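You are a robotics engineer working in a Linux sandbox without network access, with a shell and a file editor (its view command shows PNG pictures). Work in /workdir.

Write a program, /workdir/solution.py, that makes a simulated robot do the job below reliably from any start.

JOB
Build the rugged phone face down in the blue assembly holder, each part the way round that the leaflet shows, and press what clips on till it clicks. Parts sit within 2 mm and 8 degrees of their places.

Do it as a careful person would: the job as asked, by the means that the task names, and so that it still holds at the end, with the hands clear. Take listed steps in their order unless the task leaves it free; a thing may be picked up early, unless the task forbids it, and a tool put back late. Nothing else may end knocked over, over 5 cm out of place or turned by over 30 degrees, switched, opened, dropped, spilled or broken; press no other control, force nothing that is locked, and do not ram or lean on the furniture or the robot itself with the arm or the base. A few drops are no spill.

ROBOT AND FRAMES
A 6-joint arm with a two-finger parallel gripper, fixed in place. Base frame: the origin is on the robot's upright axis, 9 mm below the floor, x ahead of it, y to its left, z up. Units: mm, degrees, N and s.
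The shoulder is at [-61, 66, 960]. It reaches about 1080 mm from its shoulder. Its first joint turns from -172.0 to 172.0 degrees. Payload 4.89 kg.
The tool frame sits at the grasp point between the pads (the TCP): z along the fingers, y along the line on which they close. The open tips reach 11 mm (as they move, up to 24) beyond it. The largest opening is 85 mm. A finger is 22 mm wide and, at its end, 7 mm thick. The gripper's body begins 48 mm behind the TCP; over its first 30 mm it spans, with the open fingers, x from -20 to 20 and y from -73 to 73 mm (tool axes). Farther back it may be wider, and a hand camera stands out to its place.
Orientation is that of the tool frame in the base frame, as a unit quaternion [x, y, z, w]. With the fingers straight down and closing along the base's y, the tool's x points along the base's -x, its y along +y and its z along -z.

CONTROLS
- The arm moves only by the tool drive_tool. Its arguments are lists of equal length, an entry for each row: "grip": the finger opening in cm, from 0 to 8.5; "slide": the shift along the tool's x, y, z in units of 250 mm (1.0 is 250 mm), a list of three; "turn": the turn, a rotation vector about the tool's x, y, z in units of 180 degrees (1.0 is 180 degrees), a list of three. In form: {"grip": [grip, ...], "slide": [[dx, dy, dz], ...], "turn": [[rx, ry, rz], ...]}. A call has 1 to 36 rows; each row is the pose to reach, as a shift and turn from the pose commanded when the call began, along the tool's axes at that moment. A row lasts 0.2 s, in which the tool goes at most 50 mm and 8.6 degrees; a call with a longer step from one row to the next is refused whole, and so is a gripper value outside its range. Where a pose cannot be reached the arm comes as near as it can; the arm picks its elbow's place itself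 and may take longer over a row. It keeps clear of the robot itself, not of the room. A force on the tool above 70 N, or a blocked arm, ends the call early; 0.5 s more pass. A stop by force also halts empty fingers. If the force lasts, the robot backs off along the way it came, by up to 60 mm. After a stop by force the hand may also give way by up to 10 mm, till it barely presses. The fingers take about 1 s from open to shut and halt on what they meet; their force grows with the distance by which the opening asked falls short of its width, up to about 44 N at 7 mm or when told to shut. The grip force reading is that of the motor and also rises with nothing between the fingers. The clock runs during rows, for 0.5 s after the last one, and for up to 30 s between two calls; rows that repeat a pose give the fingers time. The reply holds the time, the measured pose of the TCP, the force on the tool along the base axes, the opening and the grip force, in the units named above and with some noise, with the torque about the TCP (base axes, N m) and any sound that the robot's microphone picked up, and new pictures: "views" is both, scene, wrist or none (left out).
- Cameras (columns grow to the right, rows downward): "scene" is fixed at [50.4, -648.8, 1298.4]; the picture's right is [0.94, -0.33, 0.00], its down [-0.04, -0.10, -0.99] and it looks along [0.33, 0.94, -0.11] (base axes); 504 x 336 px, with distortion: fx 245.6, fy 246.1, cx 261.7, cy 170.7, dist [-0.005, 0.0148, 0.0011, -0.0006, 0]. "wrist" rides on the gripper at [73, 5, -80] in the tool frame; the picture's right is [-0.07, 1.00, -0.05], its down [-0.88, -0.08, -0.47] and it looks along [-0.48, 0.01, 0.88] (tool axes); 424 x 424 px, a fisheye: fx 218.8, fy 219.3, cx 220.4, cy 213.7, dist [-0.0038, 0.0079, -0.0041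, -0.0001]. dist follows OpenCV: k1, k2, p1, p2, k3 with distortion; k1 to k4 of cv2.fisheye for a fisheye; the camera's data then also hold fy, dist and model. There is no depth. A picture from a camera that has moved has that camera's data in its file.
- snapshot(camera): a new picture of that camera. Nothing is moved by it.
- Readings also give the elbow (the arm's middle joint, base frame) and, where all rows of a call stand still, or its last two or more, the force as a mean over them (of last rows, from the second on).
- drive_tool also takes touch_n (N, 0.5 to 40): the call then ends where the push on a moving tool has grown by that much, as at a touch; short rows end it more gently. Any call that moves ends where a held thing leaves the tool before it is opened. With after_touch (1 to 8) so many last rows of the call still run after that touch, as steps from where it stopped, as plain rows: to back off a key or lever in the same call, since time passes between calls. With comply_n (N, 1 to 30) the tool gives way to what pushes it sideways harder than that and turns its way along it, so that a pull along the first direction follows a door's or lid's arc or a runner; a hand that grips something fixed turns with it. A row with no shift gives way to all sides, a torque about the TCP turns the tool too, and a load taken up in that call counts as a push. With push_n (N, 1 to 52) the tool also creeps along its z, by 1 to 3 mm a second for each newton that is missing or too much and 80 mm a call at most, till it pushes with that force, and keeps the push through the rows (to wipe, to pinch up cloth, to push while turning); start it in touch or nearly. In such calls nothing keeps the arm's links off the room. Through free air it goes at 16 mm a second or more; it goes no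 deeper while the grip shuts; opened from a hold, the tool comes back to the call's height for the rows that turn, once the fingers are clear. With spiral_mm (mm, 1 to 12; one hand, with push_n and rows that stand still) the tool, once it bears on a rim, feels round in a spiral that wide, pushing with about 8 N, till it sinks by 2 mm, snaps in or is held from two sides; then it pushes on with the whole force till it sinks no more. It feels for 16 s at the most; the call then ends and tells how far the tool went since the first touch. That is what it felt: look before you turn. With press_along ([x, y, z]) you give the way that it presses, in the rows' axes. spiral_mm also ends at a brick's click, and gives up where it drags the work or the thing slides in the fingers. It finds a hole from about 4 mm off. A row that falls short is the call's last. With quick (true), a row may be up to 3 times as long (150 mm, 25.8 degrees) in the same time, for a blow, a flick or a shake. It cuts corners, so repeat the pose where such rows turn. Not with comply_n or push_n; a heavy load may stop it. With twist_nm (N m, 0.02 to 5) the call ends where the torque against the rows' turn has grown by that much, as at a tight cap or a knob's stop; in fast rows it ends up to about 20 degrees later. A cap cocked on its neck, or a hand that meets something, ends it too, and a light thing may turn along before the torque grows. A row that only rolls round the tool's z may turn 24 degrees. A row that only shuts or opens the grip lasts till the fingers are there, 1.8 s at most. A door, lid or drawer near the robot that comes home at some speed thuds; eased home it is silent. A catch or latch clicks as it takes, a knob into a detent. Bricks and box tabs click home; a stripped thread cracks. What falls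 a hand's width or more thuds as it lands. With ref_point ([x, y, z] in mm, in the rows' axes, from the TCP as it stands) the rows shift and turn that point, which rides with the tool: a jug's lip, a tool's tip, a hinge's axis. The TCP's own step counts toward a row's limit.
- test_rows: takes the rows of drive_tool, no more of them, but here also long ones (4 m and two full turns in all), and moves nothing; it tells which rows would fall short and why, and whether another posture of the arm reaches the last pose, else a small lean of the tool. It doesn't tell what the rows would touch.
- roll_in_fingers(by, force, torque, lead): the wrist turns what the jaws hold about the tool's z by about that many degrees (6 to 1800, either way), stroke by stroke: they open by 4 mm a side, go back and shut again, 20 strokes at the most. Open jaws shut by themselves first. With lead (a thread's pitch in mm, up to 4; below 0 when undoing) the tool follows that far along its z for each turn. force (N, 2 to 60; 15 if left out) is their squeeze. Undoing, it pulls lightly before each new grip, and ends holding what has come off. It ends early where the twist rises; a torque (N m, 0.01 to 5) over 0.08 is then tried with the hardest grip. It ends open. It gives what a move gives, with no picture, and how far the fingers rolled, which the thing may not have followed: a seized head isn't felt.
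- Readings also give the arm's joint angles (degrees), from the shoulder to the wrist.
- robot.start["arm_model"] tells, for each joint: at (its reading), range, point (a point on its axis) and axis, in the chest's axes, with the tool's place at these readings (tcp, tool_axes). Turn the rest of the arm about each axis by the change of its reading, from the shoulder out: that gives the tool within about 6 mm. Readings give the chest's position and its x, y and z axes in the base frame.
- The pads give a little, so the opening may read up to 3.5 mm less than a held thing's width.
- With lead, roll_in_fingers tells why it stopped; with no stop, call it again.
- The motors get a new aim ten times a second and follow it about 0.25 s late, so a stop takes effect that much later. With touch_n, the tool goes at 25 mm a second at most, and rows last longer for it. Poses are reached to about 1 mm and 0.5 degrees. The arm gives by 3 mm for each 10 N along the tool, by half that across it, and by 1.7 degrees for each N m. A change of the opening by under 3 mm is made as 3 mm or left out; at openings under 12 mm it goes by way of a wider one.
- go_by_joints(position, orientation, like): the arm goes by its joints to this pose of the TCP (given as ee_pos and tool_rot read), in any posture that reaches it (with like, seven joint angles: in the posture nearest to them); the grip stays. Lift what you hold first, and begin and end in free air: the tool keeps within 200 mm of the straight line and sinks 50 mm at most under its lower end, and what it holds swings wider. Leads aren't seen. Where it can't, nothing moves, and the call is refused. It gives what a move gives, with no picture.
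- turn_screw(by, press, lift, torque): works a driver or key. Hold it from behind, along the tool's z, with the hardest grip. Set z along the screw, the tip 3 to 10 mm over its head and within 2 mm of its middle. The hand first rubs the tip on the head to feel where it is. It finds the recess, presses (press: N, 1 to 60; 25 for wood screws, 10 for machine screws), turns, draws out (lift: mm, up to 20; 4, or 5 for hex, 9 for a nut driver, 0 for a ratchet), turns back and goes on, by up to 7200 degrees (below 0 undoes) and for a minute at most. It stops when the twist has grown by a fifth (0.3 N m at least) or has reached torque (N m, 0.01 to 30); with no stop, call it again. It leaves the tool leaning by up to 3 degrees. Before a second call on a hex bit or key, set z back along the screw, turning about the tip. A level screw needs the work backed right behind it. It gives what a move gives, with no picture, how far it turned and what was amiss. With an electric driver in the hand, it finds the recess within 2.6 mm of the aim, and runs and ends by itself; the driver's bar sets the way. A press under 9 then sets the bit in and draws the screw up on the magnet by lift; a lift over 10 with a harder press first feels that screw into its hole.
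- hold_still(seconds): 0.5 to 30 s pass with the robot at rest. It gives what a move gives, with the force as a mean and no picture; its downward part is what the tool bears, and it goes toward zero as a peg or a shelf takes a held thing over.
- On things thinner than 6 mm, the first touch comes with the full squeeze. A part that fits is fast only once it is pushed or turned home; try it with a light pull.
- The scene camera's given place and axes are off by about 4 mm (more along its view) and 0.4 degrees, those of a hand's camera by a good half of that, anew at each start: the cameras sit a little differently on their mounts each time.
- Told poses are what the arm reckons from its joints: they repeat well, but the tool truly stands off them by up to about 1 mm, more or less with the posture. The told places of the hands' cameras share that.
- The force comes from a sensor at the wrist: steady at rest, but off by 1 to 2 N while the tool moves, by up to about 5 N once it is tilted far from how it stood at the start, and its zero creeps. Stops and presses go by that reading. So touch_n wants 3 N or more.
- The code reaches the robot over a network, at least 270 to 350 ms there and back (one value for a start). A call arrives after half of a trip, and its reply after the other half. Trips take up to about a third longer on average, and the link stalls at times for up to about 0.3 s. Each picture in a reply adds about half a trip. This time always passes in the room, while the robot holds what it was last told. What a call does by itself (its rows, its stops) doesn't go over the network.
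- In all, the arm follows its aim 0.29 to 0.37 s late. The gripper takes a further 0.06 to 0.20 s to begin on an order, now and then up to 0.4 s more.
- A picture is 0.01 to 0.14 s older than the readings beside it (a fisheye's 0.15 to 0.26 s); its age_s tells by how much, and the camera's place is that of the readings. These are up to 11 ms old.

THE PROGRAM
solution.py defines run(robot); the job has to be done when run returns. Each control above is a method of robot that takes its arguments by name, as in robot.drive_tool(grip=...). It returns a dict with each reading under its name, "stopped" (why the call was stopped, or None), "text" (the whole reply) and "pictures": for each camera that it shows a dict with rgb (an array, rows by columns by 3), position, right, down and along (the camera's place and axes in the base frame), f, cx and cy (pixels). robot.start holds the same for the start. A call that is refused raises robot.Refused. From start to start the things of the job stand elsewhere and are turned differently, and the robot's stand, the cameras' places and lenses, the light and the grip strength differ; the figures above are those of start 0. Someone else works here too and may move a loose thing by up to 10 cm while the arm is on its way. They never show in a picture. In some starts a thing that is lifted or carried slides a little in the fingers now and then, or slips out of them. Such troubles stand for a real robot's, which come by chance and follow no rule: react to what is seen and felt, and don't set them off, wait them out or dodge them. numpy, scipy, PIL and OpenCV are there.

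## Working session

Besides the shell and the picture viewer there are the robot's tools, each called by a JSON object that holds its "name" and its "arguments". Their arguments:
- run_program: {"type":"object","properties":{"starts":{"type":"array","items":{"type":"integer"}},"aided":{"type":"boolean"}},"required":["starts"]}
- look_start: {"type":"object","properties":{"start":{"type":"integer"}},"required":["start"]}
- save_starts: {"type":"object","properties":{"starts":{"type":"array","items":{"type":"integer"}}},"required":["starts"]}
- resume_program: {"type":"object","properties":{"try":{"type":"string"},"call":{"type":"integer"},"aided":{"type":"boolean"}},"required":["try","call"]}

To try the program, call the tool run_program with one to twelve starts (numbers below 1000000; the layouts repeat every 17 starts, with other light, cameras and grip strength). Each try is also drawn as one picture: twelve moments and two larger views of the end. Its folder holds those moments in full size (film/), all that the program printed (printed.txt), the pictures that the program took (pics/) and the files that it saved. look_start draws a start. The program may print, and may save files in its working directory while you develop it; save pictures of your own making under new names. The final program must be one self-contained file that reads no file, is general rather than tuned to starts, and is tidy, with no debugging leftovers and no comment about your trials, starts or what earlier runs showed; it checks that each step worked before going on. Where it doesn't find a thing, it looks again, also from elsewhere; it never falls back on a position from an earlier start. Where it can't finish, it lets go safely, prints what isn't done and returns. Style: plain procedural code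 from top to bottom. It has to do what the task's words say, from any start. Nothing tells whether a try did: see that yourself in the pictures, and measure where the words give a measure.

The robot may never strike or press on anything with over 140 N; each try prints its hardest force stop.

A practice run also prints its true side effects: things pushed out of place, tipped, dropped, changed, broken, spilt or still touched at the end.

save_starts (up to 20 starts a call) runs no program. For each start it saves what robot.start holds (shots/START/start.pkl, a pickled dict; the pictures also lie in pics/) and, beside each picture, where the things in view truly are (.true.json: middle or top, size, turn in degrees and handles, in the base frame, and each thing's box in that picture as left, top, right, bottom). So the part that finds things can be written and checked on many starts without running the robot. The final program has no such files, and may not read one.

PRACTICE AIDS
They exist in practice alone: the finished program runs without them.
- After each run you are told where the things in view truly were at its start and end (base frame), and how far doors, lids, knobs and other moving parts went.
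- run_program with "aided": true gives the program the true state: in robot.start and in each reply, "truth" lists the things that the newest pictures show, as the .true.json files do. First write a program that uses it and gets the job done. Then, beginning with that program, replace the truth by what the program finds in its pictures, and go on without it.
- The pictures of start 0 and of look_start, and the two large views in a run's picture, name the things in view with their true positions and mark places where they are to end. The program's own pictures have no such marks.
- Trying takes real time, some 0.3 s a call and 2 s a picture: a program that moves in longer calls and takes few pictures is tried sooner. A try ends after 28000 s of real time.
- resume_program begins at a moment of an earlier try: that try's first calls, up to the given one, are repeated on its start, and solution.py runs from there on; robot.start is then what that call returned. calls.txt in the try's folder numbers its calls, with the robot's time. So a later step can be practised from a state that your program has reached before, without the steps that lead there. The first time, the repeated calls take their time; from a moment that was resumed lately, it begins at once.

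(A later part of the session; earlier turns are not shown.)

```bash
cd /workdir; cat src/d_job.py | head -420
```

```text
# ---------------------------------------------------------------- the holder

STACK = ('holder', 'screen', 'frame', 'logic', 'link', 'shell')


def find_holder():
    """Finds the holder, and by it the kit's scale and the camera's true place and colour cast."""
    for x, y in ((600, 340), (600, 160), (600, 520), (600, -20), (480, 700), (480, 340), (480, -200)):
        bench = pose(ARM['chest'] + (x, y, -210))
        H = spot_holder(look_down(bench[:3, 3] + (0, 0, 340)), shifted(bench, (60, 0, 0)))
        if H is None:
            continue
        views = [look_down(H[:3, 3] + (-20, dy, 230)) for dy in (-40, 20, 80)]
        H = spot_holder(views[1], H)
        if H is None:
            continue
        H, quality = fit(views, SHAPES['holder'], H, SLIDE + SINK + TURN + SCALE, softnesses=(4, 2))
        if quality > 0.6 and 0.8 < KIT['scale'] < 1.2:
            return measure_holder(min(H, H @ pose(yaw=180), key=lambda T: -T[0, 1]))
        KIT['scale'] = 1.0
    return False


def measure_holder(H):
    views = []
    for side, lean, place in ((180, (0, 0), (-70, 0, 55)), (180, (0, 0), (-10, 0, 55)), (270, (0, 0), (-10, 0, 55)),
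                              (270, (0, 25), (-40, 0, 60)), (270, (0, 0), (-75, 35, 55)), (270, (25, 0), (-70, -20, 65)),
                              (270, (-25, 0), (-70, 20, 65)), (360, (0, 0), (-70, 0, 55)), (360, (0, 0), (-10, 0, 55))):
        T = H @ pose(yaw=side) @ pose(place) @ DOWN @ twist([0, 0, 0, *np.radians(lean), 0])
        go(within_reach(T), rest=1)
        views.append(look())
    shape = SHAPES['holder']
    H, _ = fit(views, shape, H, SLIDE + SINK + TURN + SCALE + MOUNT, softnesses=(3,))
    H = max(H, H @ pose(yaw=180), key=lambda T: sum(compare(view, [(shape, T)], 0, 1.5)[2] for view in views))
    plate = H @ fingers_at((0, 0, 0), 0, 0)
    go(raised(plate, 15), grip=0, rest=4)
    H = raised(H, touch(plate))
    go(raised(plate, 30))
    H, quality = fit(views, shape, H, SLIDE + TURN + SCALE + MOUNT)
    blocks = [plan_view(view, H @ pose(sized(b[1], b[2], b[7])), 1, 1, 0.5) for view in views for b in shape if b[0] == 'white']
    white = np.median(np.concatenate([image[seen > 0] for image, seen, _ in blocks]), 0)
    CAMERA['cast'] = white / white.mean()
    KIT['holder'] = H
    return quality > 0.6


def seat(step):
    return KIT.get(step.on, KIT['holder']) @ pose(sized(*step.at))


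def assembly(name):
    """The shape of a part together with what has been built onto it."""
    shape, rim = list(SHAPES[name]), max(block[7] for block in SHAPES[name])
    for step in KIT['built']:
        if step.on == name and step.name not in ('screen', 'frame', 'link'):
            x, y, z = step.at
            shape += [(b[0], b[1] + x, b[2] + y, *b[3:6], min(max(b[6] + z, rim), max(b[6:8]) + z), b[7] + z) for b in assembly(step.name)]
    return shape


def phone(focus=None):
    """What stands in the holder, as the things under the part in focus and the things over it."""
    stack = [name for name in ('holder', 'screen', 'frame') if name in KIT]
    things = [(assembly(name), KIT[name]) for name in stack]
    link = [(SHAPES['link'], KIT['link'])] if 'link' in KIT and 'shell' not in KIT else []
    if focus in stack:
        return things[:stack.index(focus)], link
    return things, link


def on_holder(points):
    return (abs(apply(inv(KIT['holder']), points))[..., :2] < sized(*SHAPES['holder'][0][3:5]) / 2).all(-1)


def standing(points):
    """How high the holder and what is built so far stand at these points; beside them, the bench."""
    z = np.full(len(points), KIT['holder'][2, 3] + sized(SHAPES['holder'][0][6]))
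    for shape, T in sum(phone(), []):
        local = apply(inv(T), points)[:, :2] / KIT['scale']
        for block in shape:
            z[(2 * abs(local - block[1:3]) < block[3:5]).all(1)] = T[2, 3] + sized(block[7])
    return z


def realign(view, name, held=()):
    """Corrects the known pose of a thing in the holder by the view, and with it those of the things on top."""
    under, over = phone(name)
    before = KIT[name]
    T, _ = fit([view], assembly(name), before, SLIDE + TURN, under, [*over, *held], (0,))
    if apart(T, before) < 2.5:
        KIT.update({each: T @ inv(before) @ KIT[each] for each in STACK[STACK.index(name):] if each in KIT})

# ---------------------------------------------------------------- planning a grasp


Grasp = namedtuple('Grasp', 'point side width lean', defaults=[0])  # in the part's axes, as fingers_at takes them


def turns(name, P):
    """The poses in which the part looks and fits as it does in P."""
    return [P @ pose(yaw=yaw) for yaw in range(0, 360, max(30, 360 // SYMMETRY.get(name, 1)))]


def pinches(name):
    """The ways to pinch a part, square on or askew: the side, the width between the fingers, and the skew."""
    return [(side + skew, (width + 8 * abs(np.sin(np.radians(skew)))) / np.cos(np.radians(skew)), abs(skew))
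            for side, width in zip((90, 0, 270, 180), sized(*SHAPES[name][0][3:5] * 2))
            for skew in (range(-21, 22, 7) if name in ('logic', 'battery') else (0,))
            if width < 70 and ('link' not in name or side % 180)]


def leaned(name, P, grasp):
    """The grasp, leaned as far as the arm needs to reach it, with its lowest edge so much deeper; or None."""
    x, y, z = grasp.point
    for lean in sorted(range(-20, 51, 2), key=abs):
        low = max(z - 11 * abs(np.sin(np.radians(lean))), min(z, -3.6 if large(name) else 0.4))
        option = grasp._replace(point=(x, y, low), lean=lean)
        if reachable(P @ fingers_at(*option), raised(P @ fingers_at(*option), 36)):
            return option
    return None


def can_seat(step, grasp):
    """Whether the arm can seat the part with this grasp, rather than only bring it nearer."""
    upright = abs(grasp.lean) <= dict(screen=16, frame=16, logic=0, link=0).get(step.name, 8)
    return upright and (grasp.side - step.side) % 180 == 0 and reachable(raised(seat(step) @ fingers_at(*grasp), 30))


def plan_grasp(step, P):
    """The pose of a part on a pedestal, turned to suit the arm, and the grasp for it; or None if it is out of reach."""
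    point = (*sized(*step.hold), sized(step.edge) - step.depth)
    ways = [(step.side, sized(step.width), 0), (step.side + 180, sized(step.width), 2)]
    if step.hold == (0, 0):
        ways += [(side, width, 20 + skew / 2) for side, width, skew in pinches(step.name)]
    plans = []
    for U in turns(step.name, P):
        for side, width, cost in ways:
            grasp = leaned(step.name, U, Grasp(point, side, width))
            if grasp:
                strain = abs(posture(U @ fingers_at(*grasp))[1]) / 100 + max(grasp.lean / 4, -grasp.lean / 3)
                if SYMMETRY.get(step.name) == 4:  # a square part goes in as it is laid out, not crosswise
                    strain += 10 * round((U[:3, 0] @ KIT['layout'][:3, 1]) ** 2)
                plans.append((strain + (cost if can_seat(step, grasp) else max(cost, 19)), U, grasp))
    return min(plans, key=first)[1:] if plans else None


def clutter(views, name, P, places):
    """How much stands at these places round the part (in its axes): on the holder as built, elsewhere by the edges seen."""
    block = sized(*SHAPES[name][0][1:5])
    points = apply(P, lifted(places[(abs(places - block[:2]) > block[2:] / 2 + 3).any(1)], height(name) / 2))
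    columns = points + np.array([[(0, 0, z)] for z in (0, 5, 10)])
    edges = [cv2.remap(view['edges'], np.float32(pixels(view, apply(inv(eye(view)), columns))), None, cv2.INTER_LINEAR)
             for view in views]
    return np.where(on_holder(points), standing(points) > points[:, 2], np.median(edges, 0).max(0)).mean()


def plan_rescue(name, P, views, tried):
    """For a part that lies anywhere, the untried grasp with the most room: its drawbacks, the part's pose, the grasp."""
    x, y, w, h, _, _, edge = sized(*SHAPES[name][0][1:])
    low = -3 if large(name) and 'link' not in name else min(0, edge - 4.5)
    plans = [(np.inf, P, None)]
    for U in turns(name, P)[:3]:
        for side, width, skew in pinches(name):
            feet = [(u, finger * (width / 2 + v), 0) for u in range(-13, 14) for v in range(-1, 14) for finger in BOTH]
            for shift in np.linspace(-1, 1, 7) * max(8, (w + h - width) / 2.5):
                grasp = leaned(name, U, Grasp(apply(pose((x, y, low), side), (shift, 0, 0)), side, width))
                if grasp:
                    T = U @ fingers_at(*grasp)
                    crowded = clutter(views, name, U, apply(pose(grasp.point, side), feet)[:, :2])
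                    again = sum(np.exp(-(apart(T, S) / 8) ** 2) * (T[:3, 1] @ S[:3, 1]) ** 8 for S in tried)
                    strain = abs(shift) / 800 + (skew + abs(grasp.lean)) / 300 + abs(posture(T)[1]) / 2e4 + T[2, 1] ** 2
                    plans.append((crowded + 0.2 * again + strain, U, grasp))
    return min(plans, key=first)

# ---------------------------------------------------------------- finding a part on its pedestal


# Stations of the camera, from the holder's middle.
PARTS_BOARD = tuple((-40, y, 210) for y in (150, 215, 280, 340))
MODULE_BOARD = tuple((x, y, 165) for x in (-110, -30, 50) for y in (-130, -205, -280))
WHOLE_BENCH = tuple((x, y, 210) for x in (-100, 10) for y in range(-200, 420, 100))
PEDESTAL = 3.5  # about how far the parts on the boards lie above the holder's plate


def board_of(name):
    return PARTS_BOARD if large(name) else MODULE_BOARD


def survey(stations):
    return [dict(look_down(KIT['holder'][:3, 3] + station), station=station) for station in stations]


def blank_out(views, name, P):
    """From now on, the views don't count where they show this thing."""
    for view in views:
        uv = np.clip(pixels(view, apply(inv(eye(view)) @ P, edge_points(SHAPES[name]))), -2e3, 2e3)
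        cv2.fillConvexPoly(clear_pixels(view), cv2.convexHull(np.int32(uv.round())), 0)


def rival_likeness(view, name, P):
    """How much the place looks like another small part that is still to be built in."""
    rivals = {step.name for step in STEPS if step not in KIT['built']} - {name, *LARGE} if extent(name) < SMALL else ()
    return max([0] + [spot(view, rival, [P], 3 if extent(rival) < SMALL else 11)[0][0] for rival in rivals])


def candidates(name, views):
    """Places where the part may lie, the likeliest first: its merit, its pose and the two views that show it best."""
    level, radius = KIT['holder'][2, 3] + sized(PEDESTAL), 165 if large(name) else 110
    sightings = [(score - (apart(eye(view), P) / radius) ** 2 / 12, P)
                 for view in views for score, P in spot(view, name, [at_height(eye(view), level)], radius, 6)]
    places = []
    for _, P in sorted(sightings, key=first, reverse=True):
        if len(places) < 8 and all(apart(P, Q) > 15 for Q in places):
            places.append(P)
    ranked = []
    for place, *spots in zip(places, *[spot(view, name, places, 6) for view in views]):
        nearest = np.argsort([apart(eye(view), place) + 1e3 * (score == UNSEEN) for view, (score, _) in zip(views, spots)])
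        a, b = sorted(nearest[:4], key=lambda k: -spots[k][0])[:2]
        own, P = spots[a]
        merit = (own + max(0, spots[b][0])) / 2 + 2 * min(0.1, own - rival_likeness(views[a], name, P))
        ranked.append((merit, P, [views[a], views[b]]))
    return sorted(ranked, key=first, reverse=True)


def look_over(T):
    """A picture from nearly straight above what the fingers would hold in the pose T."""
    back = -T[:3, 0] * (1, 1, 0) / np.hypot(*T[:2, 0])
    poses = [shifted(raised(T, 33), way * back) for way in (45, 30, 15, 0)]
    travel(next((U for U in poses if reachable(U)), poses[-1]), grip=85, rest=2)
    return look()


def look_at_seat(step):
    return look_over(seat(step) @ fingers_at((0, 28, 0), -90, 0))


def level_of(step, P, grasp):
    """The height of the part's underside: as felt before nearby on its board, or else felt on its top now."""
    felt = KIT['levels'].setdefault(board_of(step.name), [])
    for Q in felt[::-1]:
        if not large(step.name) or apart(P, Q) < 250 and abs(P - Q)[2, 3] < 2.5:
            return Q[2, 3]
    point = sized(*step.feel[0]) if step.clips and step.feel else (0, 0, height(step.name))
    top = P @ fingers_at(point, grasp.side, 0, grasp.lean)
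    go(raised(top, 16), grip=0, rest=5)
    felt.append(raised(P, touch(top, 8, 10)))
    go(raised(ARM['aim'], 16), stride=8)
    return felt[-1][2, 3]


def turn_of(name):
    return () if SYMMETRY.get(name) == ROUND else TURN


def fit_either_way(views, name, P, free, under=()):
    """Fits the part as it lies in P and, if that makes a difference, end for end; gives the better fit."""
    ways = [P] if name in SYMMETRY else [P, P @ pose(yaw=180)]
    return max((fit(views, SHAPES[name], U, free + turn_of(name), under) for U in ways), key=second)


def inspect(step, P, far_views=None):
    """Looks closely at a place. If the part lies there on a pedestal, gives its pose and the grasp for it.

    Without views from farther off, the height of P is taken as known.
    """
    name, shape = step.name, SHAPES[step.name]
    plan = plan_grasp(step, P)
    if plan is None:
        return None
    above = look_over(plan[0] @ fingers_at(*plan[1]))
    score, P = spot(above, name, [P], 12)[0]
    if score < 0.35 or far_views and score < rival_likeness(above, name, P) - 0.08:
        return None
    P, quality = fit_either_way([above], name, P, SLIDE)
    plan = plan_grasp(step, P)
    if quality < max(0.5, 1.15 - score) or plan is None:
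        return None
    P, grasp = plan
    if far_views:
        P, _ = fit(far_views + [above], shape, P, SLIDE + SINK, softnesses=(2, 1))
        if abs(P - plan[0])[2, 3] > (22 if large(name) else 5.5):
            return None
        P, _ = fit([above], shape, at_height(P, level_of(step, P, grasp)), SLIDE)
    go(raised(P @ fingers_at(*grasp), 14), grip=grasp.width + 25, rest=3)
    beside = look()
    Q, quality = fit([beside], shape, P, SLIDE)
    if quality < 0.25 or apart(P, Q) > 2.5:
        return None
    return fit([above, beside], shape, P, SLIDE + turn_of(name), softnesses=(0,))[0], grasp


def find(step):
    """Looks for the part on its board: where the last views of it suggest, then in new views, then from elsewhere.

    Gives its pose and the grasp for it; failing that, the likeliest place and None.
    """
    board = board_of(step.name)
    for attempt, stations in enumerate((board, board, np.add(board, (-20, 25, 10)))):
        if attempt or board not in KIT['surveys']:
            KIT['surveys'][board] = survey(stations)
            blank_out(KIT['surveys'][board], 'holder', KIT['holder'])
        ranked = candidates(step.name, KIT['surveys'][board])
        for merit, P, pair in ranked[:1 + 2 * attempt]:
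            if merit < 0.3:
                break
            if not large(step.name):  # should the part fall on its way, it will stand out against these views
                KIT['route'] = survey(np.linspace((0, 50, 160), (*(P - KIT['holder'])[:2, 3], 160), 4))
            plan = inspect(step, P, pair)
            if plan:
                return plan
    return ranked[0][1], None

# ---------------------------------------------------------------- finding a part that has gone astray


def stations_round(name, P):
    x, y = (P - KIT['holder'])[:2, 3]
    return [(min(x + dx, 85), y + dy, 190 if large(name) else 140) for dx, dy in ((0, 0), (-50, 0), (0, 55), (50, 0), (0, -35))]


def changes(references):
    """Looks again from where the reference views were taken; gives the small things that are new, as (strength, middle)."""
    pairs = list(zip(references, survey([view['station'] for view in references])))
    middle = pose(np.mean([eye(view)[:3, 3] for view in references], 0))
    layers, places = [], []
    for z in KIT['holder'][2, 3] + np.arange(-8, 26, 3):
        change, count = 0, 0
        for pair in pairs:
            (old, seen, points), (new, seen_now, _) = [plan_view(view, at_height(middle, z), 280, 1, 0.8) for view in pair]
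            near = np.linalg.norm((points - eye(pair[0])[:3, 3])[..., :2], axis=-1) < 130
            seen = cv2.erode(seen * seen_now * near, np.ones((5, 5)))
            difference = np.sqrt(new) - np.sqrt(old * new[seen > 0].mean() / old[seen > 0].mean())
            change, count = change + seen * np.clip(abs(difference).max(-1) - 0.3, 0, 1), count + seen
        layers.append(blur(change / np.maximum(count, 2), 3))
        places.append(points)
    best = np.max(layers, 0)
    peaks = np.argwhere((best == cv2.dilate(best, np.ones((21, 21)))) & (best > max(0.12, best.max() / 2)))
    found = [(best[i, j], pose(places[np.argmax([layer[i, j] for layer in layers])][i, j])) for i, j in peaks]
    return sorted(found, key=first, reverse=True)[:3]


def markings(name, P, views):
    """How much of the misfit on a part's top goes when its markings are drawn on it: next to none if it lies on its top."""
    body, marks = (SHAPES[name][:1], P), (SHAPES[name][1:], P)
    return 1 - np.median([(1 - compare(view, [body, marks], 1, 0)[2]) / (1 - compare(view, [marks, body], 0, 0)[2])
                          for view in views])


def certainty(face, views, P, quality):
    """How sure a fit is: by its quality, in which the colours are free, and by the likeness in the part's own colours."""
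    return (quality + max(0, np.median([spot(view, face, [P], 2.5)[0][0] for view in views]))) / 2


def size_up(face, middle, radius, views):
    """How sure it is that a part lies on this face near the place, at whatever height and slant, and its pose."""
    shape, under = SHAPES[face], sum(phone(), [])
    P = pose(middle[:3, 3] - (0, 0, height(face) / 2))
    starts = [spot(views[0], face, [P], radius)[0][1]]
    if not large(face):
        starts += [P @ pose(yaw=yaw) for yaw in range(0, 360 // SYMMETRY.get(face, 1), 45)]
    fits = [fit(views[:1], shape, Q, SLIDE + turn_of(face), under, softnesses=(2, 1)) for Q in starts]
    P, _ = max(fits, key=lambda result: certainty(face, views[:1], *result) - (apart(result[0], middle) > 1.5 * radius))
    P, _ = fit(views, shape, P, SLIDE + SINK, under, softnesses=(3, 1.5))
    P, quality = fit_either_way(views, face, P, SLIDE + SINK, under)
    aslant = fit_either_way(views, face, P, SLIDE + SINK + TILT, under)
    if large(face) or aslant[1] > quality + 0.04:
        P, quality = aslant
    if face + ' on its top' in SHAPES:
        quality += np.clip(0.4 * (markings(face, P, views) - 0.2), -0.1, 0.1)
    aloft = P[2, 3] - standing(P[None, :3, 3])[0]
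    possible = (-7 if large(face) else -3) < aloft < 35 and P[2, 2] > 0.55 and apart(P, middle) < 1.5 * radius
    return possible * certainty(face, views, P, quality), P


def whereabouts(name, last, trust):
    """Where a part that has gone astray may have its middle, as a place, a radius and what speaks for it."""
    yield raised(last, height(name) / 2), 18, trust
    if not large(name):
        for views in (KIT['route'], KIT['surveys'][MODULE_BOARD], KIT['outset']):
            yield from ((P, 4 + extent(name) / 2, np.clip(strength - 0.5, 0, 0.35)) for strength, P in changes(views))
    for stations in (stations_round(name, ARM.get('released', last)) if large(name) else MODULE_BOARD, WHOLE_BENCH):
        views = survey(stations)
        ranked = sorted((entry for face in FACES[name][:1 + large(name)] for entry in candidates(face, views)), key=first)
        yield from ((P, 18 if large(name) else 10, 0) for merit, P, _ in ranked[:-4:-1] if merit > 0.3)


def track_down(name, last, trust):
    """Searches until it is sure of the part, or else takes the best: the face it lies on, its pose and views of it."""
    best = (0.45, None)
    for middle, radius, bonus in whereabouts(name, last, trust):
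        views = [dict(view, edges=(edge_directions(blur(view['rgb'], 0.8)) ** 2).sum(-1))
                 for view in survey(stations_round(name, middle))]
        for face in FACES[name]:
            sure, P = size_up(face, middle, radius, views)
            best = max(best, (sure + bonus, (face, P, views)), key=first)
        if best[0] > 0.68:
            break
    return best[1]

# ---------------------------------------------------------------- moving a part


def holding(grasp):
    return abs(ARM['gap'] - grasp.width) < min(4, 1 + 0.12 * grasp.width)


def let_go(grasp):
    ARM['released'] = ARM['at']
    go(grip=max(grasp.width + 4, ARM['gap'] + 4, 12.3), rest=3)
    go(raised(ARM['aim'], 15), stride=5)


def pick(name, P, grasp):
    """Takes hold of the part. Gives its pose in the tool's axes, or None."""
    G = fingers_at(*grasp)
    if apart(ARM['aim'], P @ G) > 10:
        travel(at_height(P @ G, max(KIT['holder'][2, 3] + 55, (P @ G)[2, 3] + 15)), grip=grasp.width + 7, rest=3)
    free, unloaded = go(raised(P @ G, 10), grip=grasp.width + 7, rest=2, touch_n=4), ARM['push']
    if free and go(P @ G, stride=2, touch_n=4):
```

```bash
cd /workdir; sed -n '421,720p' src/d_job.py
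```

```text
        settle(P @ G, (0.8, 0.8, 0.25), unloaded)
    off = (inv(P) @ ARM['at'] - G)[:3, 3]
    off -= G[:3, 1] * (G[:3, 1] @ off)  # the fingers centre the part between them
    if grasp.point[2] + off[2] < max(sized(SHAPES[name][0][7]) - 1.2, 1.5):
        go(grip=grasp.width - 6, rest=3)
        if holding(grasp) and go(raised(ARM['aim'], 12), stride=6) and holding(grasp):
            return inv(shifted(G, off))
        go(grip=max(grasp.width + 7, 12.3), rest=3)
    go(raised(ARM['aim'], 30), stride=8)
    return None


def carry(step, grasp, T):
    clearance = max(19, (seat(step) - KIT['holder'])[2, 3] + (25 if step.name == 'link' else 13))
    return travel(T, clearance, stride=20, rest=2) and holding(grasp)


def on_spare(name):
    """The pose of a part on the spare pedestal; the hollow shell comes down over it."""
    return raised(KIT['spare'], sized(-7) if name == 'shell' else 0)


def put_aside(step, face, grasp, held):
    """Lays the part on the spare pedestal, turned so that the arm can take it well from there. Gives its pose."""
    def cost(P):
        T, plan = P @ inv(held), plan_grasp(step, P)
        return (not reachable(T, raised(T, 30)), not (plan and can_seat(step, plan[1])),
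                abs((yaw_of(inv(KIT['spare']) @ P) + 90) % 180 - 90) + abs(posture(T)[1] - posture(ARM['aim'])[1]) / 6)

    ways = [on_spare(face) @ pose(yaw=yaw) for yaw in range(-18, 19, 6)] if face in LARGE else [tipping_place()]
    P = min((U @ pose(yaw=yaw) for U in ways for yaw in (0, 180 * (face != 'link upside down'))), key=cost)
    if carry(step, grasp, raised(P @ inv(held), 10)):
        go(raised(P @ inv(held), -2), stride=1, touch_n=3)
    let_go(grasp)
    return P


def tipping_place():
    """The spare pedestal, with its y the way in which the arm can point with its fingers nearly level."""
    return pose(KIT['spare'][:3, 3], np.degrees(np.arctan2(KIT['holder'][1, 3], KIT['holder'][0, 3])) - 5)


def tip_over(face, P):
    """Rolls a part a quarter turn along its y: takes it with the fingers nearly level, sets it down with them upright."""
    width, length = sized(*SHAPES[face][0][3:5])
    grasp = Grasp((0, 7.5 - length / 2, 0), 90, width, 62)
    T = tipping_place() @ fingers_at((0, 7, 0), 90, width, -np.clip(2.7 * (length - 5.5), 0, 22))
    if pick(face, P, grasp) is not None and go(raised(ARM['aim'], 12), raised(T, 22), raised(T, 12)):
        go(T, stride=1, touch_n=3)
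        let_go(grasp)
    go(raised(T, 30))
    return tipping_place()


def lay_over(face, P):
    """Stands the link on its white end, leaning past upright, and lays it on over as its plug pivots in the fingers."""
    x, y, width = sized(*SHAPES[face][0][1:4])
    grasp, pivot, place = Grasp((x, y + 5, 0), 90, width, 62), pose((x, y, 4)), pose(KIT['spare'][:3, 3], 90)
    held = pick(face, P, grasp)
    if held is not None:
        arc = [place @ twist([0, -30, 2, -2.05 - a, 0, 0]) @ pose(sized(0, -34, -2))
               @ pivot @ twist([0, 0, 0, 2 * a, 0, 0]) @ inv(held @ pivot) for a in np.linspace(0, 0.97, 20)]
        go(raised(ARM['aim'], 70), raised(arc[0], 25))
        go(*arc, stride=4)
        let_go(grasp)
    return place


def drag_clear(face, P, views, tried):
    """Drags a part under the shut fingers, in the untried way that gives it the most room. Gives where to."""
    top = apply(P, (0, 0, sized(SHAPES[face][-1][7])))
    P, reach = pose(P[:3, 3], yaw_of(P)), int(min(SMALL, extent(face))) + 8
    disc = [(x, y) for x in range(-reach, reach + 1) for y in range(-reach, reach + 1) if np.hypot(x, y) < reach]

    def drawbacks(way):
        again = sum(np.exp(-apart(P @ pose(way), Q) ** 2 / (way @ way)) for Q in tried)
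        return clutter(views, face, raised(P, -4 * large(face)), disc + sized(*SHAPES[face][0][1:3]) + way[:2]) + again

    way = min(((22 if large(face) else 14) * pose(yaw=yaw)[:3, 0] for yaw in range(0, 360, 20)), key=drawbacks)
    ahead = P[:3, :3] @ way / np.linalg.norm(way)  # the fingers reach out this way, clear of what stands behind the part
    T = min((fingers_at(top + 8 * ahead, np.degrees(np.arctan2(ahead[1], ahead[0])) + side, 0) for side in (0, 180)),
            key=lambda T: abs(posture(T)[1]))
    travel(raised(T, 30), grip=0, rest=5)
    touch(T, 15, 3)
    go(ARM['aim'], shifted(ARM['aim'], P[:3, :3] @ way), stride=2, push_n=3)
    go(raised(ARM['aim'], 30), stride=8)
    return P @ pose(0.7 * way)


def rub(radius):
    """Slides what is under the fingers round a small circle, pressing lightly, so that it finds its recess."""
    A = ARM['aim']
    circle = [shifted(A, (radius * np.cos(a), radius * np.sin(a), 0)) for a in np.arange(18) * np.pi / 8]
    drive([A] * 2 + circle + [A] * 3, push_n=4)


def place(step, grasp, held):
    """Brings the part over its seat, aims by a last look, and sets it in. Tells whether it got there."""
    name, fills_holder = step.name, step.width > 52
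    hover = 8.5 if fills_holder or name == 'link' else 6.5
    if not carry(step, grasp, raised(seat(step) @ inv(held), 13 if step.on == 'shell' else hover)):
        let_go(grasp)
        return False
    view = look()
    U = hand(view) @ held
    if fills_holder:
        U, _ = fit([view], SHAPES[name], U, SLIDE + TURN, sum(phone(), []))
    for base in ('holder',) + (() if fills_holder else ('frame',) if step.on == 'logic' else (step.on,)):
        realign(view, base, [(SHAPES[name], U)])
    S = seat(step)
    T = pose(S[:3, 3], yaw_of(S) - yaw_of(U)) @ shifted(hand(view), -U[:3, 3])
    ARM['clicked'] = False
    settle(raised(T, hover - 1), (0.18, 0.18, 1), ARM['push'])
    if name in DROPS:
        go(raised(ARM['aim'], DROPS[name] - (ARM['at'] - T)[2, 3]), stride=0.8)
    else:
        go(raised(ARM['aim'], -hover - 4), stride=0.8, touch_n=3)
        for radius in (0.8, 1.4):
            if holding(grasp) and not step.clips and step.edge > 4 and (ARM['at'] - T)[2, 3] > 1.2:
                rub(radius)
        go(rest=5, push_n=1.5)
    let_go(grasp)
    return True

# ---------------------------------------------------------------- pressing and checking


def tops(step, side):
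    """Poses of the shut fingers on the seated part."""
    points = [sized(*point) for point in step.feel] or [(*sized(*step.hold), height(step.name))]
    leans = [PRESS_LEANS.get(step.name, 0) * np.cos(np.radians(side - step.side)), 0]
    return [seat(step) @ fingers_at(point, side, 0, lean) for point, lean in zip(points, leans)]


def lies_flat(T):
    """Feels whether the part lies down in its recess, and helps it in if it rides on the rim."""
    go(raised(T, 10), grip=0, rest=4)
    proud = touch(T)
    for radius in (1.2, 2.2):
        if 0.9 < proud < 3:
            rub(radius)
            proud = (ARM['at'] - T)[2, 3]
    go(raised(ARM['aim'], 12), stride=6)
    return -1.5 < proud < 0.9


def clicks_home(T):
    """Presses the part, harder by degrees, until it clicks; but not while it stands too high to be on its clips."""
    go(raised(T, 12), grip=0, rest=4)
    proud = touch(T, 6)
    for radius in (0, 1.2, 2.2):
        if radius and -1.5 < proud < 4:
            rub(radius)
            proud = (ARM['at'] - T)[2, 3]
        for force in (8, 13, 19, 26, 34, 43, 52):
            if ARM['clicked'] or not -1.5 < proud < 1.9 + radius / 4 or not bear_down(force):
                break
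        bear_down(3)
        proud = (ARM['at'] - T)[2, 3]
        if ARM['clicked']:
            break
    go(raised(ARM['aim'], 15), stride=5)
    return ARM['clicked'] or -1.5 < proud < 0.2


def lies_straight(step, side):
    """The link may swing aside as it drops in. Looks where it lies, and slides it to its seat under the shut fingers."""
    shape, middle = SHAPES[step.name], fingers_at(sized(1.55, -10, 5.2), side, 0)
    for attempt in range(7):
        view = look_at_seat(step)
        rough = spot(view, step.name, [seat(step)], 15)[0][1]
        if rough[:3, 1] @ seat(step)[:3, 1] < 0:  # its ends are easily mistaken for each other
            rough = rough @ pose(sized(3.1, 0, 0), 180)
        P, quality = max((fit([view], shape, rough @ pose((0, along, 0)), SLIDE + TURN, sum(phone(), []))
                          for along in range(-6, 7, 2)), key=second)
        for base in ('frame', step.on):
            realign(view, base, [(shape, P)])
        plug, tail = (apart(P @ end, seat(step) @ end) for end in (pose(sized(*block[1:3], 0)) for block in shape[:2]))
        if quality < 0.58 or max(plug, tail) > 25:
            break
        if max(plug, 0.7 * tail) < 0.9 + 0.1 * attempt:
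            return True
        go(raised(P @ middle, 14), grip=0, rest=5)
        touch(P @ middle, 8)
        go(ARM['aim'], seat(step) @ inv(P) @ ARM['aim'], stride=1, rest=3, push_n=3)
        go(raised(ARM['aim'], 12), stride=6)
    return False


def seated(step, side):
    if step.name == 'link' and not lies_straight(step, side):
        return False
    top, *others = tops(step, side)
    return (clicks_home if step.clips else lies_flat)(top) and all(map(lies_flat, others))

# ---------------------------------------------------------------- the job


def retrieve(step, last):
    """Brings a part that has gone astray onto the spare pedestal, right way up. Gives its pose and the grasp, or None."""
    tried, drags = [], []
    for attempt in range(24):
        sighting = track_down(step.name, last, 0.2 * (attempt > 0))
        if sighting is None:
            break
        face, last, views = sighting
        KIT.setdefault('spare', pose(last[:3, 3], yaw_of(last)))
        spare = on_spare(step.name)
        if apart(last, spare) < 16 and abs(last - spare)[2, 3] < 3:
            P = at_height(pose(last[:3, 3], yaw_of(last)), spare[2, 3])
            askew, P = min(((abs(yaw_of(inv(tipping_place()) @ U)), U) for U in turns(face, P)), key=first)
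            plan = inspect(step, P) if face == step.name else None
            if plan:
                return plan
            if face != step.name and askew < 20:
                last = lay_over(face, last) if large(face) else tip_over(face, P)
                continue
        drawbacks, P, grasp = plan_rescue(face, last, views, tried)
        if grasp is None:
            break
        light = step.name == 'link' or not large(face)
        if drawbacks > 0.06 + 0.08 * len(drags) and (light or len(tried) > 4 + 3 * len(drags)):
            last = drag_clear(face, P, views, drags)
            drags.append(last)
            continue
        held = pick(face, P, grasp)
        tried.append(P @ fingers_at(*grasp))
        if held is not None:
            last = put_aside(step, face, grasp, held)
    return None


def install(step, P, grasp):
    """Builds in the part that lies in the pose P. If it is lost or misses its seat, retrieves it and starts over."""
    if grasp:
        if step.name in ('screen', 'frame'):
            KIT['spare'] = P
        blank_out(KIT['route'] + KIT['outset'] + KIT['surveys'][board_of(step.name)], step.name, P)
    plan = grasp and (P, grasp)
    for _ in range(6):
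        plan = plan or retrieve(step, P)
        if plan is None:
            break
        (P, grasp), plan = plan, None
        held = pick(step.name, P, grasp)
        if held is not None and not can_seat(step, grasp):
            P = put_aside(step, step.name, grasp, held)
            plan = inspect(step, P)
        elif held is not None and place(step, grasp, held):
            if seated(step, grasp.side):
                return True
            P = seat(step)
    return False


def record(step):
    KIT[step.name] = seat(step)
    KIT['built'].append(step)


def build():
    if not find_holder():
        return
    # The lens guard gives the level and the turn of the module board; a touch might tip a smaller part over.
    KIT['layout'], _ = find(next(step for step in STEPS if step.name == 'guard'))
    KIT['outset'] = KIT['surveys'][MODULE_BOARD]
    for step in STEPS:
        if step.name == 'shell':
            loose = [other for other in KIT['built'] if not other.clips and not other.feel and not large(other.name)]
            if not all(seated(other, other.side) or install(other, seat(other), None) for other in loose):
                return
        if step.on == 'logic':  # this board has play in its bay, and fingers that hold a part will hide it
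            view = look_at_seat(step._replace(at=(0, 0, 0)))
            realign(view, 'frame')
            realign(view, 'logic')
        if not install(step, *find(step)):
            return
        record(step)


def run(robot):
    begin(robot)
    try:
        build()
    except robot.Refused as refusal:
        print('The robot refused a move:', refusal)
    if ARM['gap'] > ARM['grip'] + 3:
        go(raised(ARM['aim'], -80), stride=2, touch_n=3)
        go(grip=ARM['gap'] + 6, rest=3)
    go(raised(ARM['aim'], 80), stride=20)
    left = [step.name for step in STEPS if step not in KIT['built']]
    print('Not built in: ' + ', '.join(left) if left else 'The phone is built.')
```

```bash
cd /workdir; cat src/a_head.py; grep -n '!!' runs/049_start237/printed.txt | cut -c1-250; cat dev/t51.py; cat dev/t57.py
```

```text
"""Builds the rugged phone face down in the blue assembly holder.

Things are found by drawing their shapes into the wrist camera's pictures and moving the
drawing until it matches. Lengths are in mm, angles in degrees, poses are 4 x 4 matrices.
A thing's own axes are those it has in the holder: the holder's label at -x, the phone's
top at +y, z up from its underside.
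"""
from collections import namedtuple
from functools import lru_cache

import cv2
import numpy as np
from scipy.linalg import block_diag
from scipy.spatial.transform import Rotation as Rot

# ---------------------------------------------------------------- what the things look like

COLOURS = dict(back=(112, 113, 116), black=(38, 38, 38), dark=(56, 56, 57), grey=(90, 90, 90),
               steel=(150, 150, 150), white=(200, 198, 195), amber=(160, 103, 38), orange=(165, 72, 42),
               gold=(175, 140, 78), teal=(45, 70, 72), green=(58, 92, 62), yellow=(190, 155, 42),
               copper=(150, 87, 48), red=(150, 65, 62), blue=(48, 73, 130), beige=(150, 140, 117),
               mesh=(160, 154, 145), plate=(35, 75, 135), label=(130, 150, 180))
SHADES = dict(top=1.0, side=0.8, end=0.8, pocket=1.2)
BOTH = (-1, 1)
BAYS = ((-16, 56, 9.7, 9.7, .3), (0, 56, 15.7, 8.7, .3), (16, 56, 10.7, 10.7, 9), (0, 31.5, 50.7, 34.8, .3),
        (0, -14, 46.7, 52.9, .3), (-11.5, -51, 24.7, 16.8, .3), (13.5, -51, 20.7, 16.8, .3))
SOCKETS = ((-16, 8, 13.5, 13.5), (0, 8, 10.5, 10.5), (16, 3, 14.5, 22.5), (-15.5, -9, 14.4, 11.5), (0, -12, 12.4, 6.4))

# A shape is a stack of rounded blocks: colour, x, y, width, length, corner radius, from z, to z and,
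# if it runs askew, its slant. A block that ends below its start is a pocket.
SHAPES = dict(
    holder=[('plate', 0, 0, 107.4, 170.9, 6.4, -10, 0)]
    + [(c, 45.1 * i, 77.2 * j, d, d, 9, 0, 0) for c, d in (('steel', 7.2), ('grey', 3.1)) for i in BOTH for j in BOTH]
    + [('white', 33.4 * i, 42 * j, 7.6, 15.6, 1, 0, 6.3) for i in BOTH for j in BOTH]
    + [('white', 0, 70.3 * j, 23.7, 7.6, 1, 0, 6.3) for j in BOTH] + [('label', -46.1, 0, 5.4, 41, 0, 0, 0)],
    screen=[('black', 0, 0, 57.8, 132, 7.3, 0, 4), ('steel', 0, 0, 51.1, 120.1, 3, 4, 4),
            ('amber', 0, -21, 11.6, 45.4, 1.5, 4, 4), ('amber', 0, -44, 33.6, 21.5, 1.5, 4, 4),
            ('dark', 0, -46, 15.7, 5.6, 0, 4, 4)],
    frame=[('steel', 0, 0, 57.8, 132, 7.3, 0, 5)] + [('dark', *bay, 5, 3.2) for bay in BAYS],
    shell=[('orange', 0, 0, 57.8, 132, 7.3, 0, 9.8)]
    + [('black', 20 * i, 56 * j, 9.75, 9.75, 9, 9.8, 7.6) for i in BOTH for j in BOTH]
    + [('black', -7, 39.5, 36.7, 19.75, 2.8, 9.8, 7.6), ('grey', -16, 39.5, 10.5, 10.5, 9, 7.5, 7.5),
       ('grey', 0, 39.5, 7.9, 7.9, 9, 7.5, 7.5)]
    + [('dark', 0, 14.1 - 7.03 * i, 39.9, 2.4, 9, 9.8, 9.8) for i in range(9)],
    logic=[('teal', 0, 0, 50, 34, 1, 0, 1.8)] + [('gold', x, y, w + 1.8, h + 1.8, .5, 1.8, 3) for x, y, w, h in SOCKETS]
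    + [('dark', *socket, .2, 3, 1.6) for socket in SOCKETS],
    battery=[('black', 0, 0, 45.8, 51.9, 1, 0, 6), ('yellow', 0, 21.5, 44.7, 7.9, .3, 6, 6),
             ('grey', 0, 10.3, 26.8, 4.3, 0, 6, 6)],
    link=[('black', 1.55, 33.1, 11.8, 5.5, .3, 0, 5.2), ('white', -2.8, -33.7, 8.7, 4.5, .3, 2, 5.2),
          ('amber', -.55, -25.3, 8.1, 12.2, 0, 4.4, 5.2, .35), ('amber', 1.55, 5.9, 8.1, 50.3, 0, 4.4, 5.2)],
    ringer=[('black', 0, 0, 19.9, 15.9, 1.5, 0, 6.2), ('mesh', 0, 0, 17, 13, 1, 6.2, 6.2)]
    + [('dark', 2.2 * i, 0, 1, 10.4, .4, 6.2, 6.2) for i in range(-3, 4)],
    port=[('green', 0, 0, 24, 16, 1, 0, 3), ('gold', 7, 4, 9.1, 5.2, .3, 3, 3.8), ('white', -3, -4.4, 7.9, 6.5, .5, 3, 5.8)],
    shield=[('copper', 0, 0, 13.9, 21.9, .6, 0, 5.2)]
    + [('dark', 3.5 * i, 7 * j, 1.2, 1.2, 9, 5.2, 5.2) for i in BOTH for j in BOTH],
    guard=[('dark', 0, 0, 35.9, 18.9, 2.9, 0, 4.3)]
    + [(c, 8 * i, 0, d, d, 9, z, 5.2) for c, d, z in (('white', 12.9, 4.3), ('black', 10.1, 5.2)) for i in BOTH],
    ear=[('black', 0, 0, 14.9, 7.9, 1.4, 0, 5.4), ('gold', 0, 0, 12.2, 5.4, 1.6, 5.4, 5.4)],
    selfie=[('red', 0, 0, 9, 9, 1, 0, 5), ('white', 0, 0, 8.2, 8.2, 9, 5, 6.2), ('dark', 0, 0, 5.8, 5.8, 9, 6.2, 6.2),
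            ('white', 0, 0, 1.8, 1.8, 9, 6.2, 6.2)],
    wide=[('blue', 0, 0, 10, 10, 1, 0, 5), ('steel', 0, 0, 9.1, 9.1, 9, 5, 6.3), ('black', 0, 0, 6.6, 6.6, 9, 6.3, 6.3),
          ('white', 0, 0, 1.8, 1.8, 9, 6.3, 6.3)],
    large=[('beige', 0, 0, 13, 13, 1, 0, 5), ('white', 0, 0, 11.8, 11.8, 9, 5, 6.3), ('black', 0, 0, 8.9, 8.9, 9, 6.3, 6.3)],
    reader=[('white', 0, 0, 13.8, 10.8, .5, 0, 5.2)]
    + [('gold', 3.4 * i, 2.1 * j, 2.4, 3.2, .2, 5.2, 5.2) for i in (-1, 0, 1) for j in BOTH],
    bumper=[('black', 0, 0, 9, 9, 9, 0, 5.6)],
    motor=[('steel', 0, 0, 9.9, 9.9, 9, 0, 5.4), ('yellow', 0, 0, 6.6, 6.6, 9, 5.4, 5.4)])

LARGE = ('screen', 'frame', 'shell', 'logic', 'battery', 'link')  # these lie on the parts board, the others on the module board

# In how many turns a part looks and fits the same.
ROUND = 72
SYMMETRY = dict(ear=2, ringer=2, reader=2, shield=2, guard=2, selfie=4, wide=4, large=4, motor=ROUND, bumper=ROUND)


def add_faces(name):
    """A small part that has fallen may lie on its side, top or end. Enters these as plain blocks; gives their names."""
    colour, _, _, w, h, r, _, body = SHAPES[name][0]
    top = max(block[7] for block in SHAPES[name])
    faces = {name + ' on its side': (w, (body + top) / 2, .3, 0, h, 2)}
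    if len(SHAPES[name]) > 1:
        faces[name + ' on its top'] = (w, h, r, 0, top, SYMMETRY.get(name, 2))
    if h < w < 16:
        faces[name + ' on its end'] = (h, top, .3, 0, w, 2)
    for face, (*block, symmetry) in faces.items():
        SHAPES[face], SYMMETRY[face] = [(colour, 0, 0, *block)], symmetry
    return list(faces)


def large(face):
    return face.split()[0] in LARGE


FACES = {name: [name] + ([] if large(name) else add_faces(name)) for name in list(SHAPES)[1:]}
FACES['link'].append('link upside down')
SHAPES['link upside down'] = [(colour, x, -y, w, h, r, 5.2 - z1, 5.2 - z0, *np.negative(slant))
                              for colour, x, y, w, h, r, z0, z1, *slant in SHAPES['link']]

# ---------------------------------------------------------------- the leaflet's steps

# on, at: what the part goes on, and where.      side: where the camera stands out, as a turn from the part's x.
# hold: where the fingers' middle goes, so that they clear the part's neighbours.
# width, edge, depth: the part between the fingers, the height of its edge, and how far the tips go below that.
# clips: whether it is pressed till it clicks.   feel: where it is pressed or felt, if not where it is held.
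Step = namedtuple('Step', 'name on at side hold width edge depth clips feel', defaults=[()])
STEPS = [Step('screen', 'holder', (0, 0, 0), -90, (0, 0), 58, 4, 3.9, False),
         Step('frame', 'holder', (0, 0, 4), -90, (0, 0), 58, 5.2, 4.6, True, [(0, 6, 5)]),
         Step('ear', 'frame', (0, 56, 3.2), 0, (-3, 0), 8, 5.4, 3.6, False),
         Step('selfie', 'frame', (-16, 56, 3.2), 0, (-5.5, 0), 9, 5.6, 3.8, False),
         Step('motor', 'frame', (16, 56, 3.2), 180, (5.5, 0), 10, 5.4, 3.8, False),
         Step('port', 'frame', (-11.5, -51, 3.2), 0, (0, 0), 16, 3, 3.2, False, [(-3, -3, 5.8), (14, 5, 3.7)]),
         Step('ringer', 'frame', (13.5, -51, 3.2), 180, (1.5, 0), 16, 6.2, 4, False),
         Step('logic', 'frame', (0, 31.5, 3.2), -90, (0, 0), 50, 1.8, 3.3, False, [(-14, -9, 3), (14, 7, 3)]),
         Step('large', 'logic', (-16, 8, 1.6), -90, (0, -4), 13, 5.6, 3.8, True),
         Step('wide', 'logic', (0, 8, 1.6), 180, (5, 0), 10, 5.6, 3.8, True),
         Step('reader', 'logic', (-15.5, -9, 1.6), -90, (0, -5), 14, 5.2, 3.5, True),
         Step('shield', 'logic', (16, 3, 1.6), -90, (0, -12), 14, 5.2, 3.5, True, [(0, 0, 5.2)]),
         Step('battery', 'frame', (0, -14, 3.2), -90, (0, 0), 46, 6, 3.8, False, [(-12, -17, 6), (12, 17, 6)]),
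         Step('link', 'logic', (-1.55, -45.1, 1.6), -90, (1.55, 31), 12, 5.2, 3.6, True, [(1.55, 25.7, 5.2), (-2.8, -38, 5.2)]),
         Step('shell', 'frame', (0, 0, 5.2), -90, (0, 0), 58, 9.8, 6.5, True),
         Step('guard', 'shell', (-7, 39.5, 7.6), 0, (0, 0), 19, 5.2, 3.8, True)]
STEPS += [Step('bumper', 'shell', (20 * i, 56 * j, 7.6), -90, (0, 3 + 3 * j), 9, 5.6, 3.9, True) for j in BOTH for i in BOTH]
DROPS = dict(wide=2.5)  # let go so far above the seat, as the fingers would brush its neighbours lower down
PRESS_LEANS = dict(link=6)  # press with the fingers leaned so far, as they would bear on its neighbours too
from new import *
ims=[]
for a in sys.argv[1:]:
    run,n,name,*c=a.split(':'); v=pic(run,int(n)); Ts=true(v,name)
    if not Ts: Ts=[t for k in range(int(n)-20,int(n)+20) if os.path.exists('/workdir/runs/%s/p%04d.pkl'%(run,k)) for t in true(pic(run,k),name)]
    T=min(Ts,key=lambda T:apart(T,eye(v)))
    ims.append(vis.label(overlay(v,[],raised(T,3)[:3,3],int(c[0]) if c else 60,300),a[9:]))
vis.save('a',vis.grid(ims,4))
from new import *
for a in sys.argv[1:]:
    run,n,name=a.split(':'); n=int(n); views=[pic(run,k) for k in range(n-8,n+1,2)]; T=min([t for v in views for t in true(v,name)],key=lambda T:apart(T,eye(views[0])))
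    for face in FACES[name]:
        c,P=size_up(face,raised(T,height(name)/2),18,views); own=np.array([spot(v,face,[P],2.5)[0][0] for v in views])
        print(a,face,'%.2f q%.2f'%(c,2*c-max(0,np.median(own))),own,(P-T)[:3,3],'tilt %.0f'%np.degrees(np.arccos(min(1,P[2,2]))))
```

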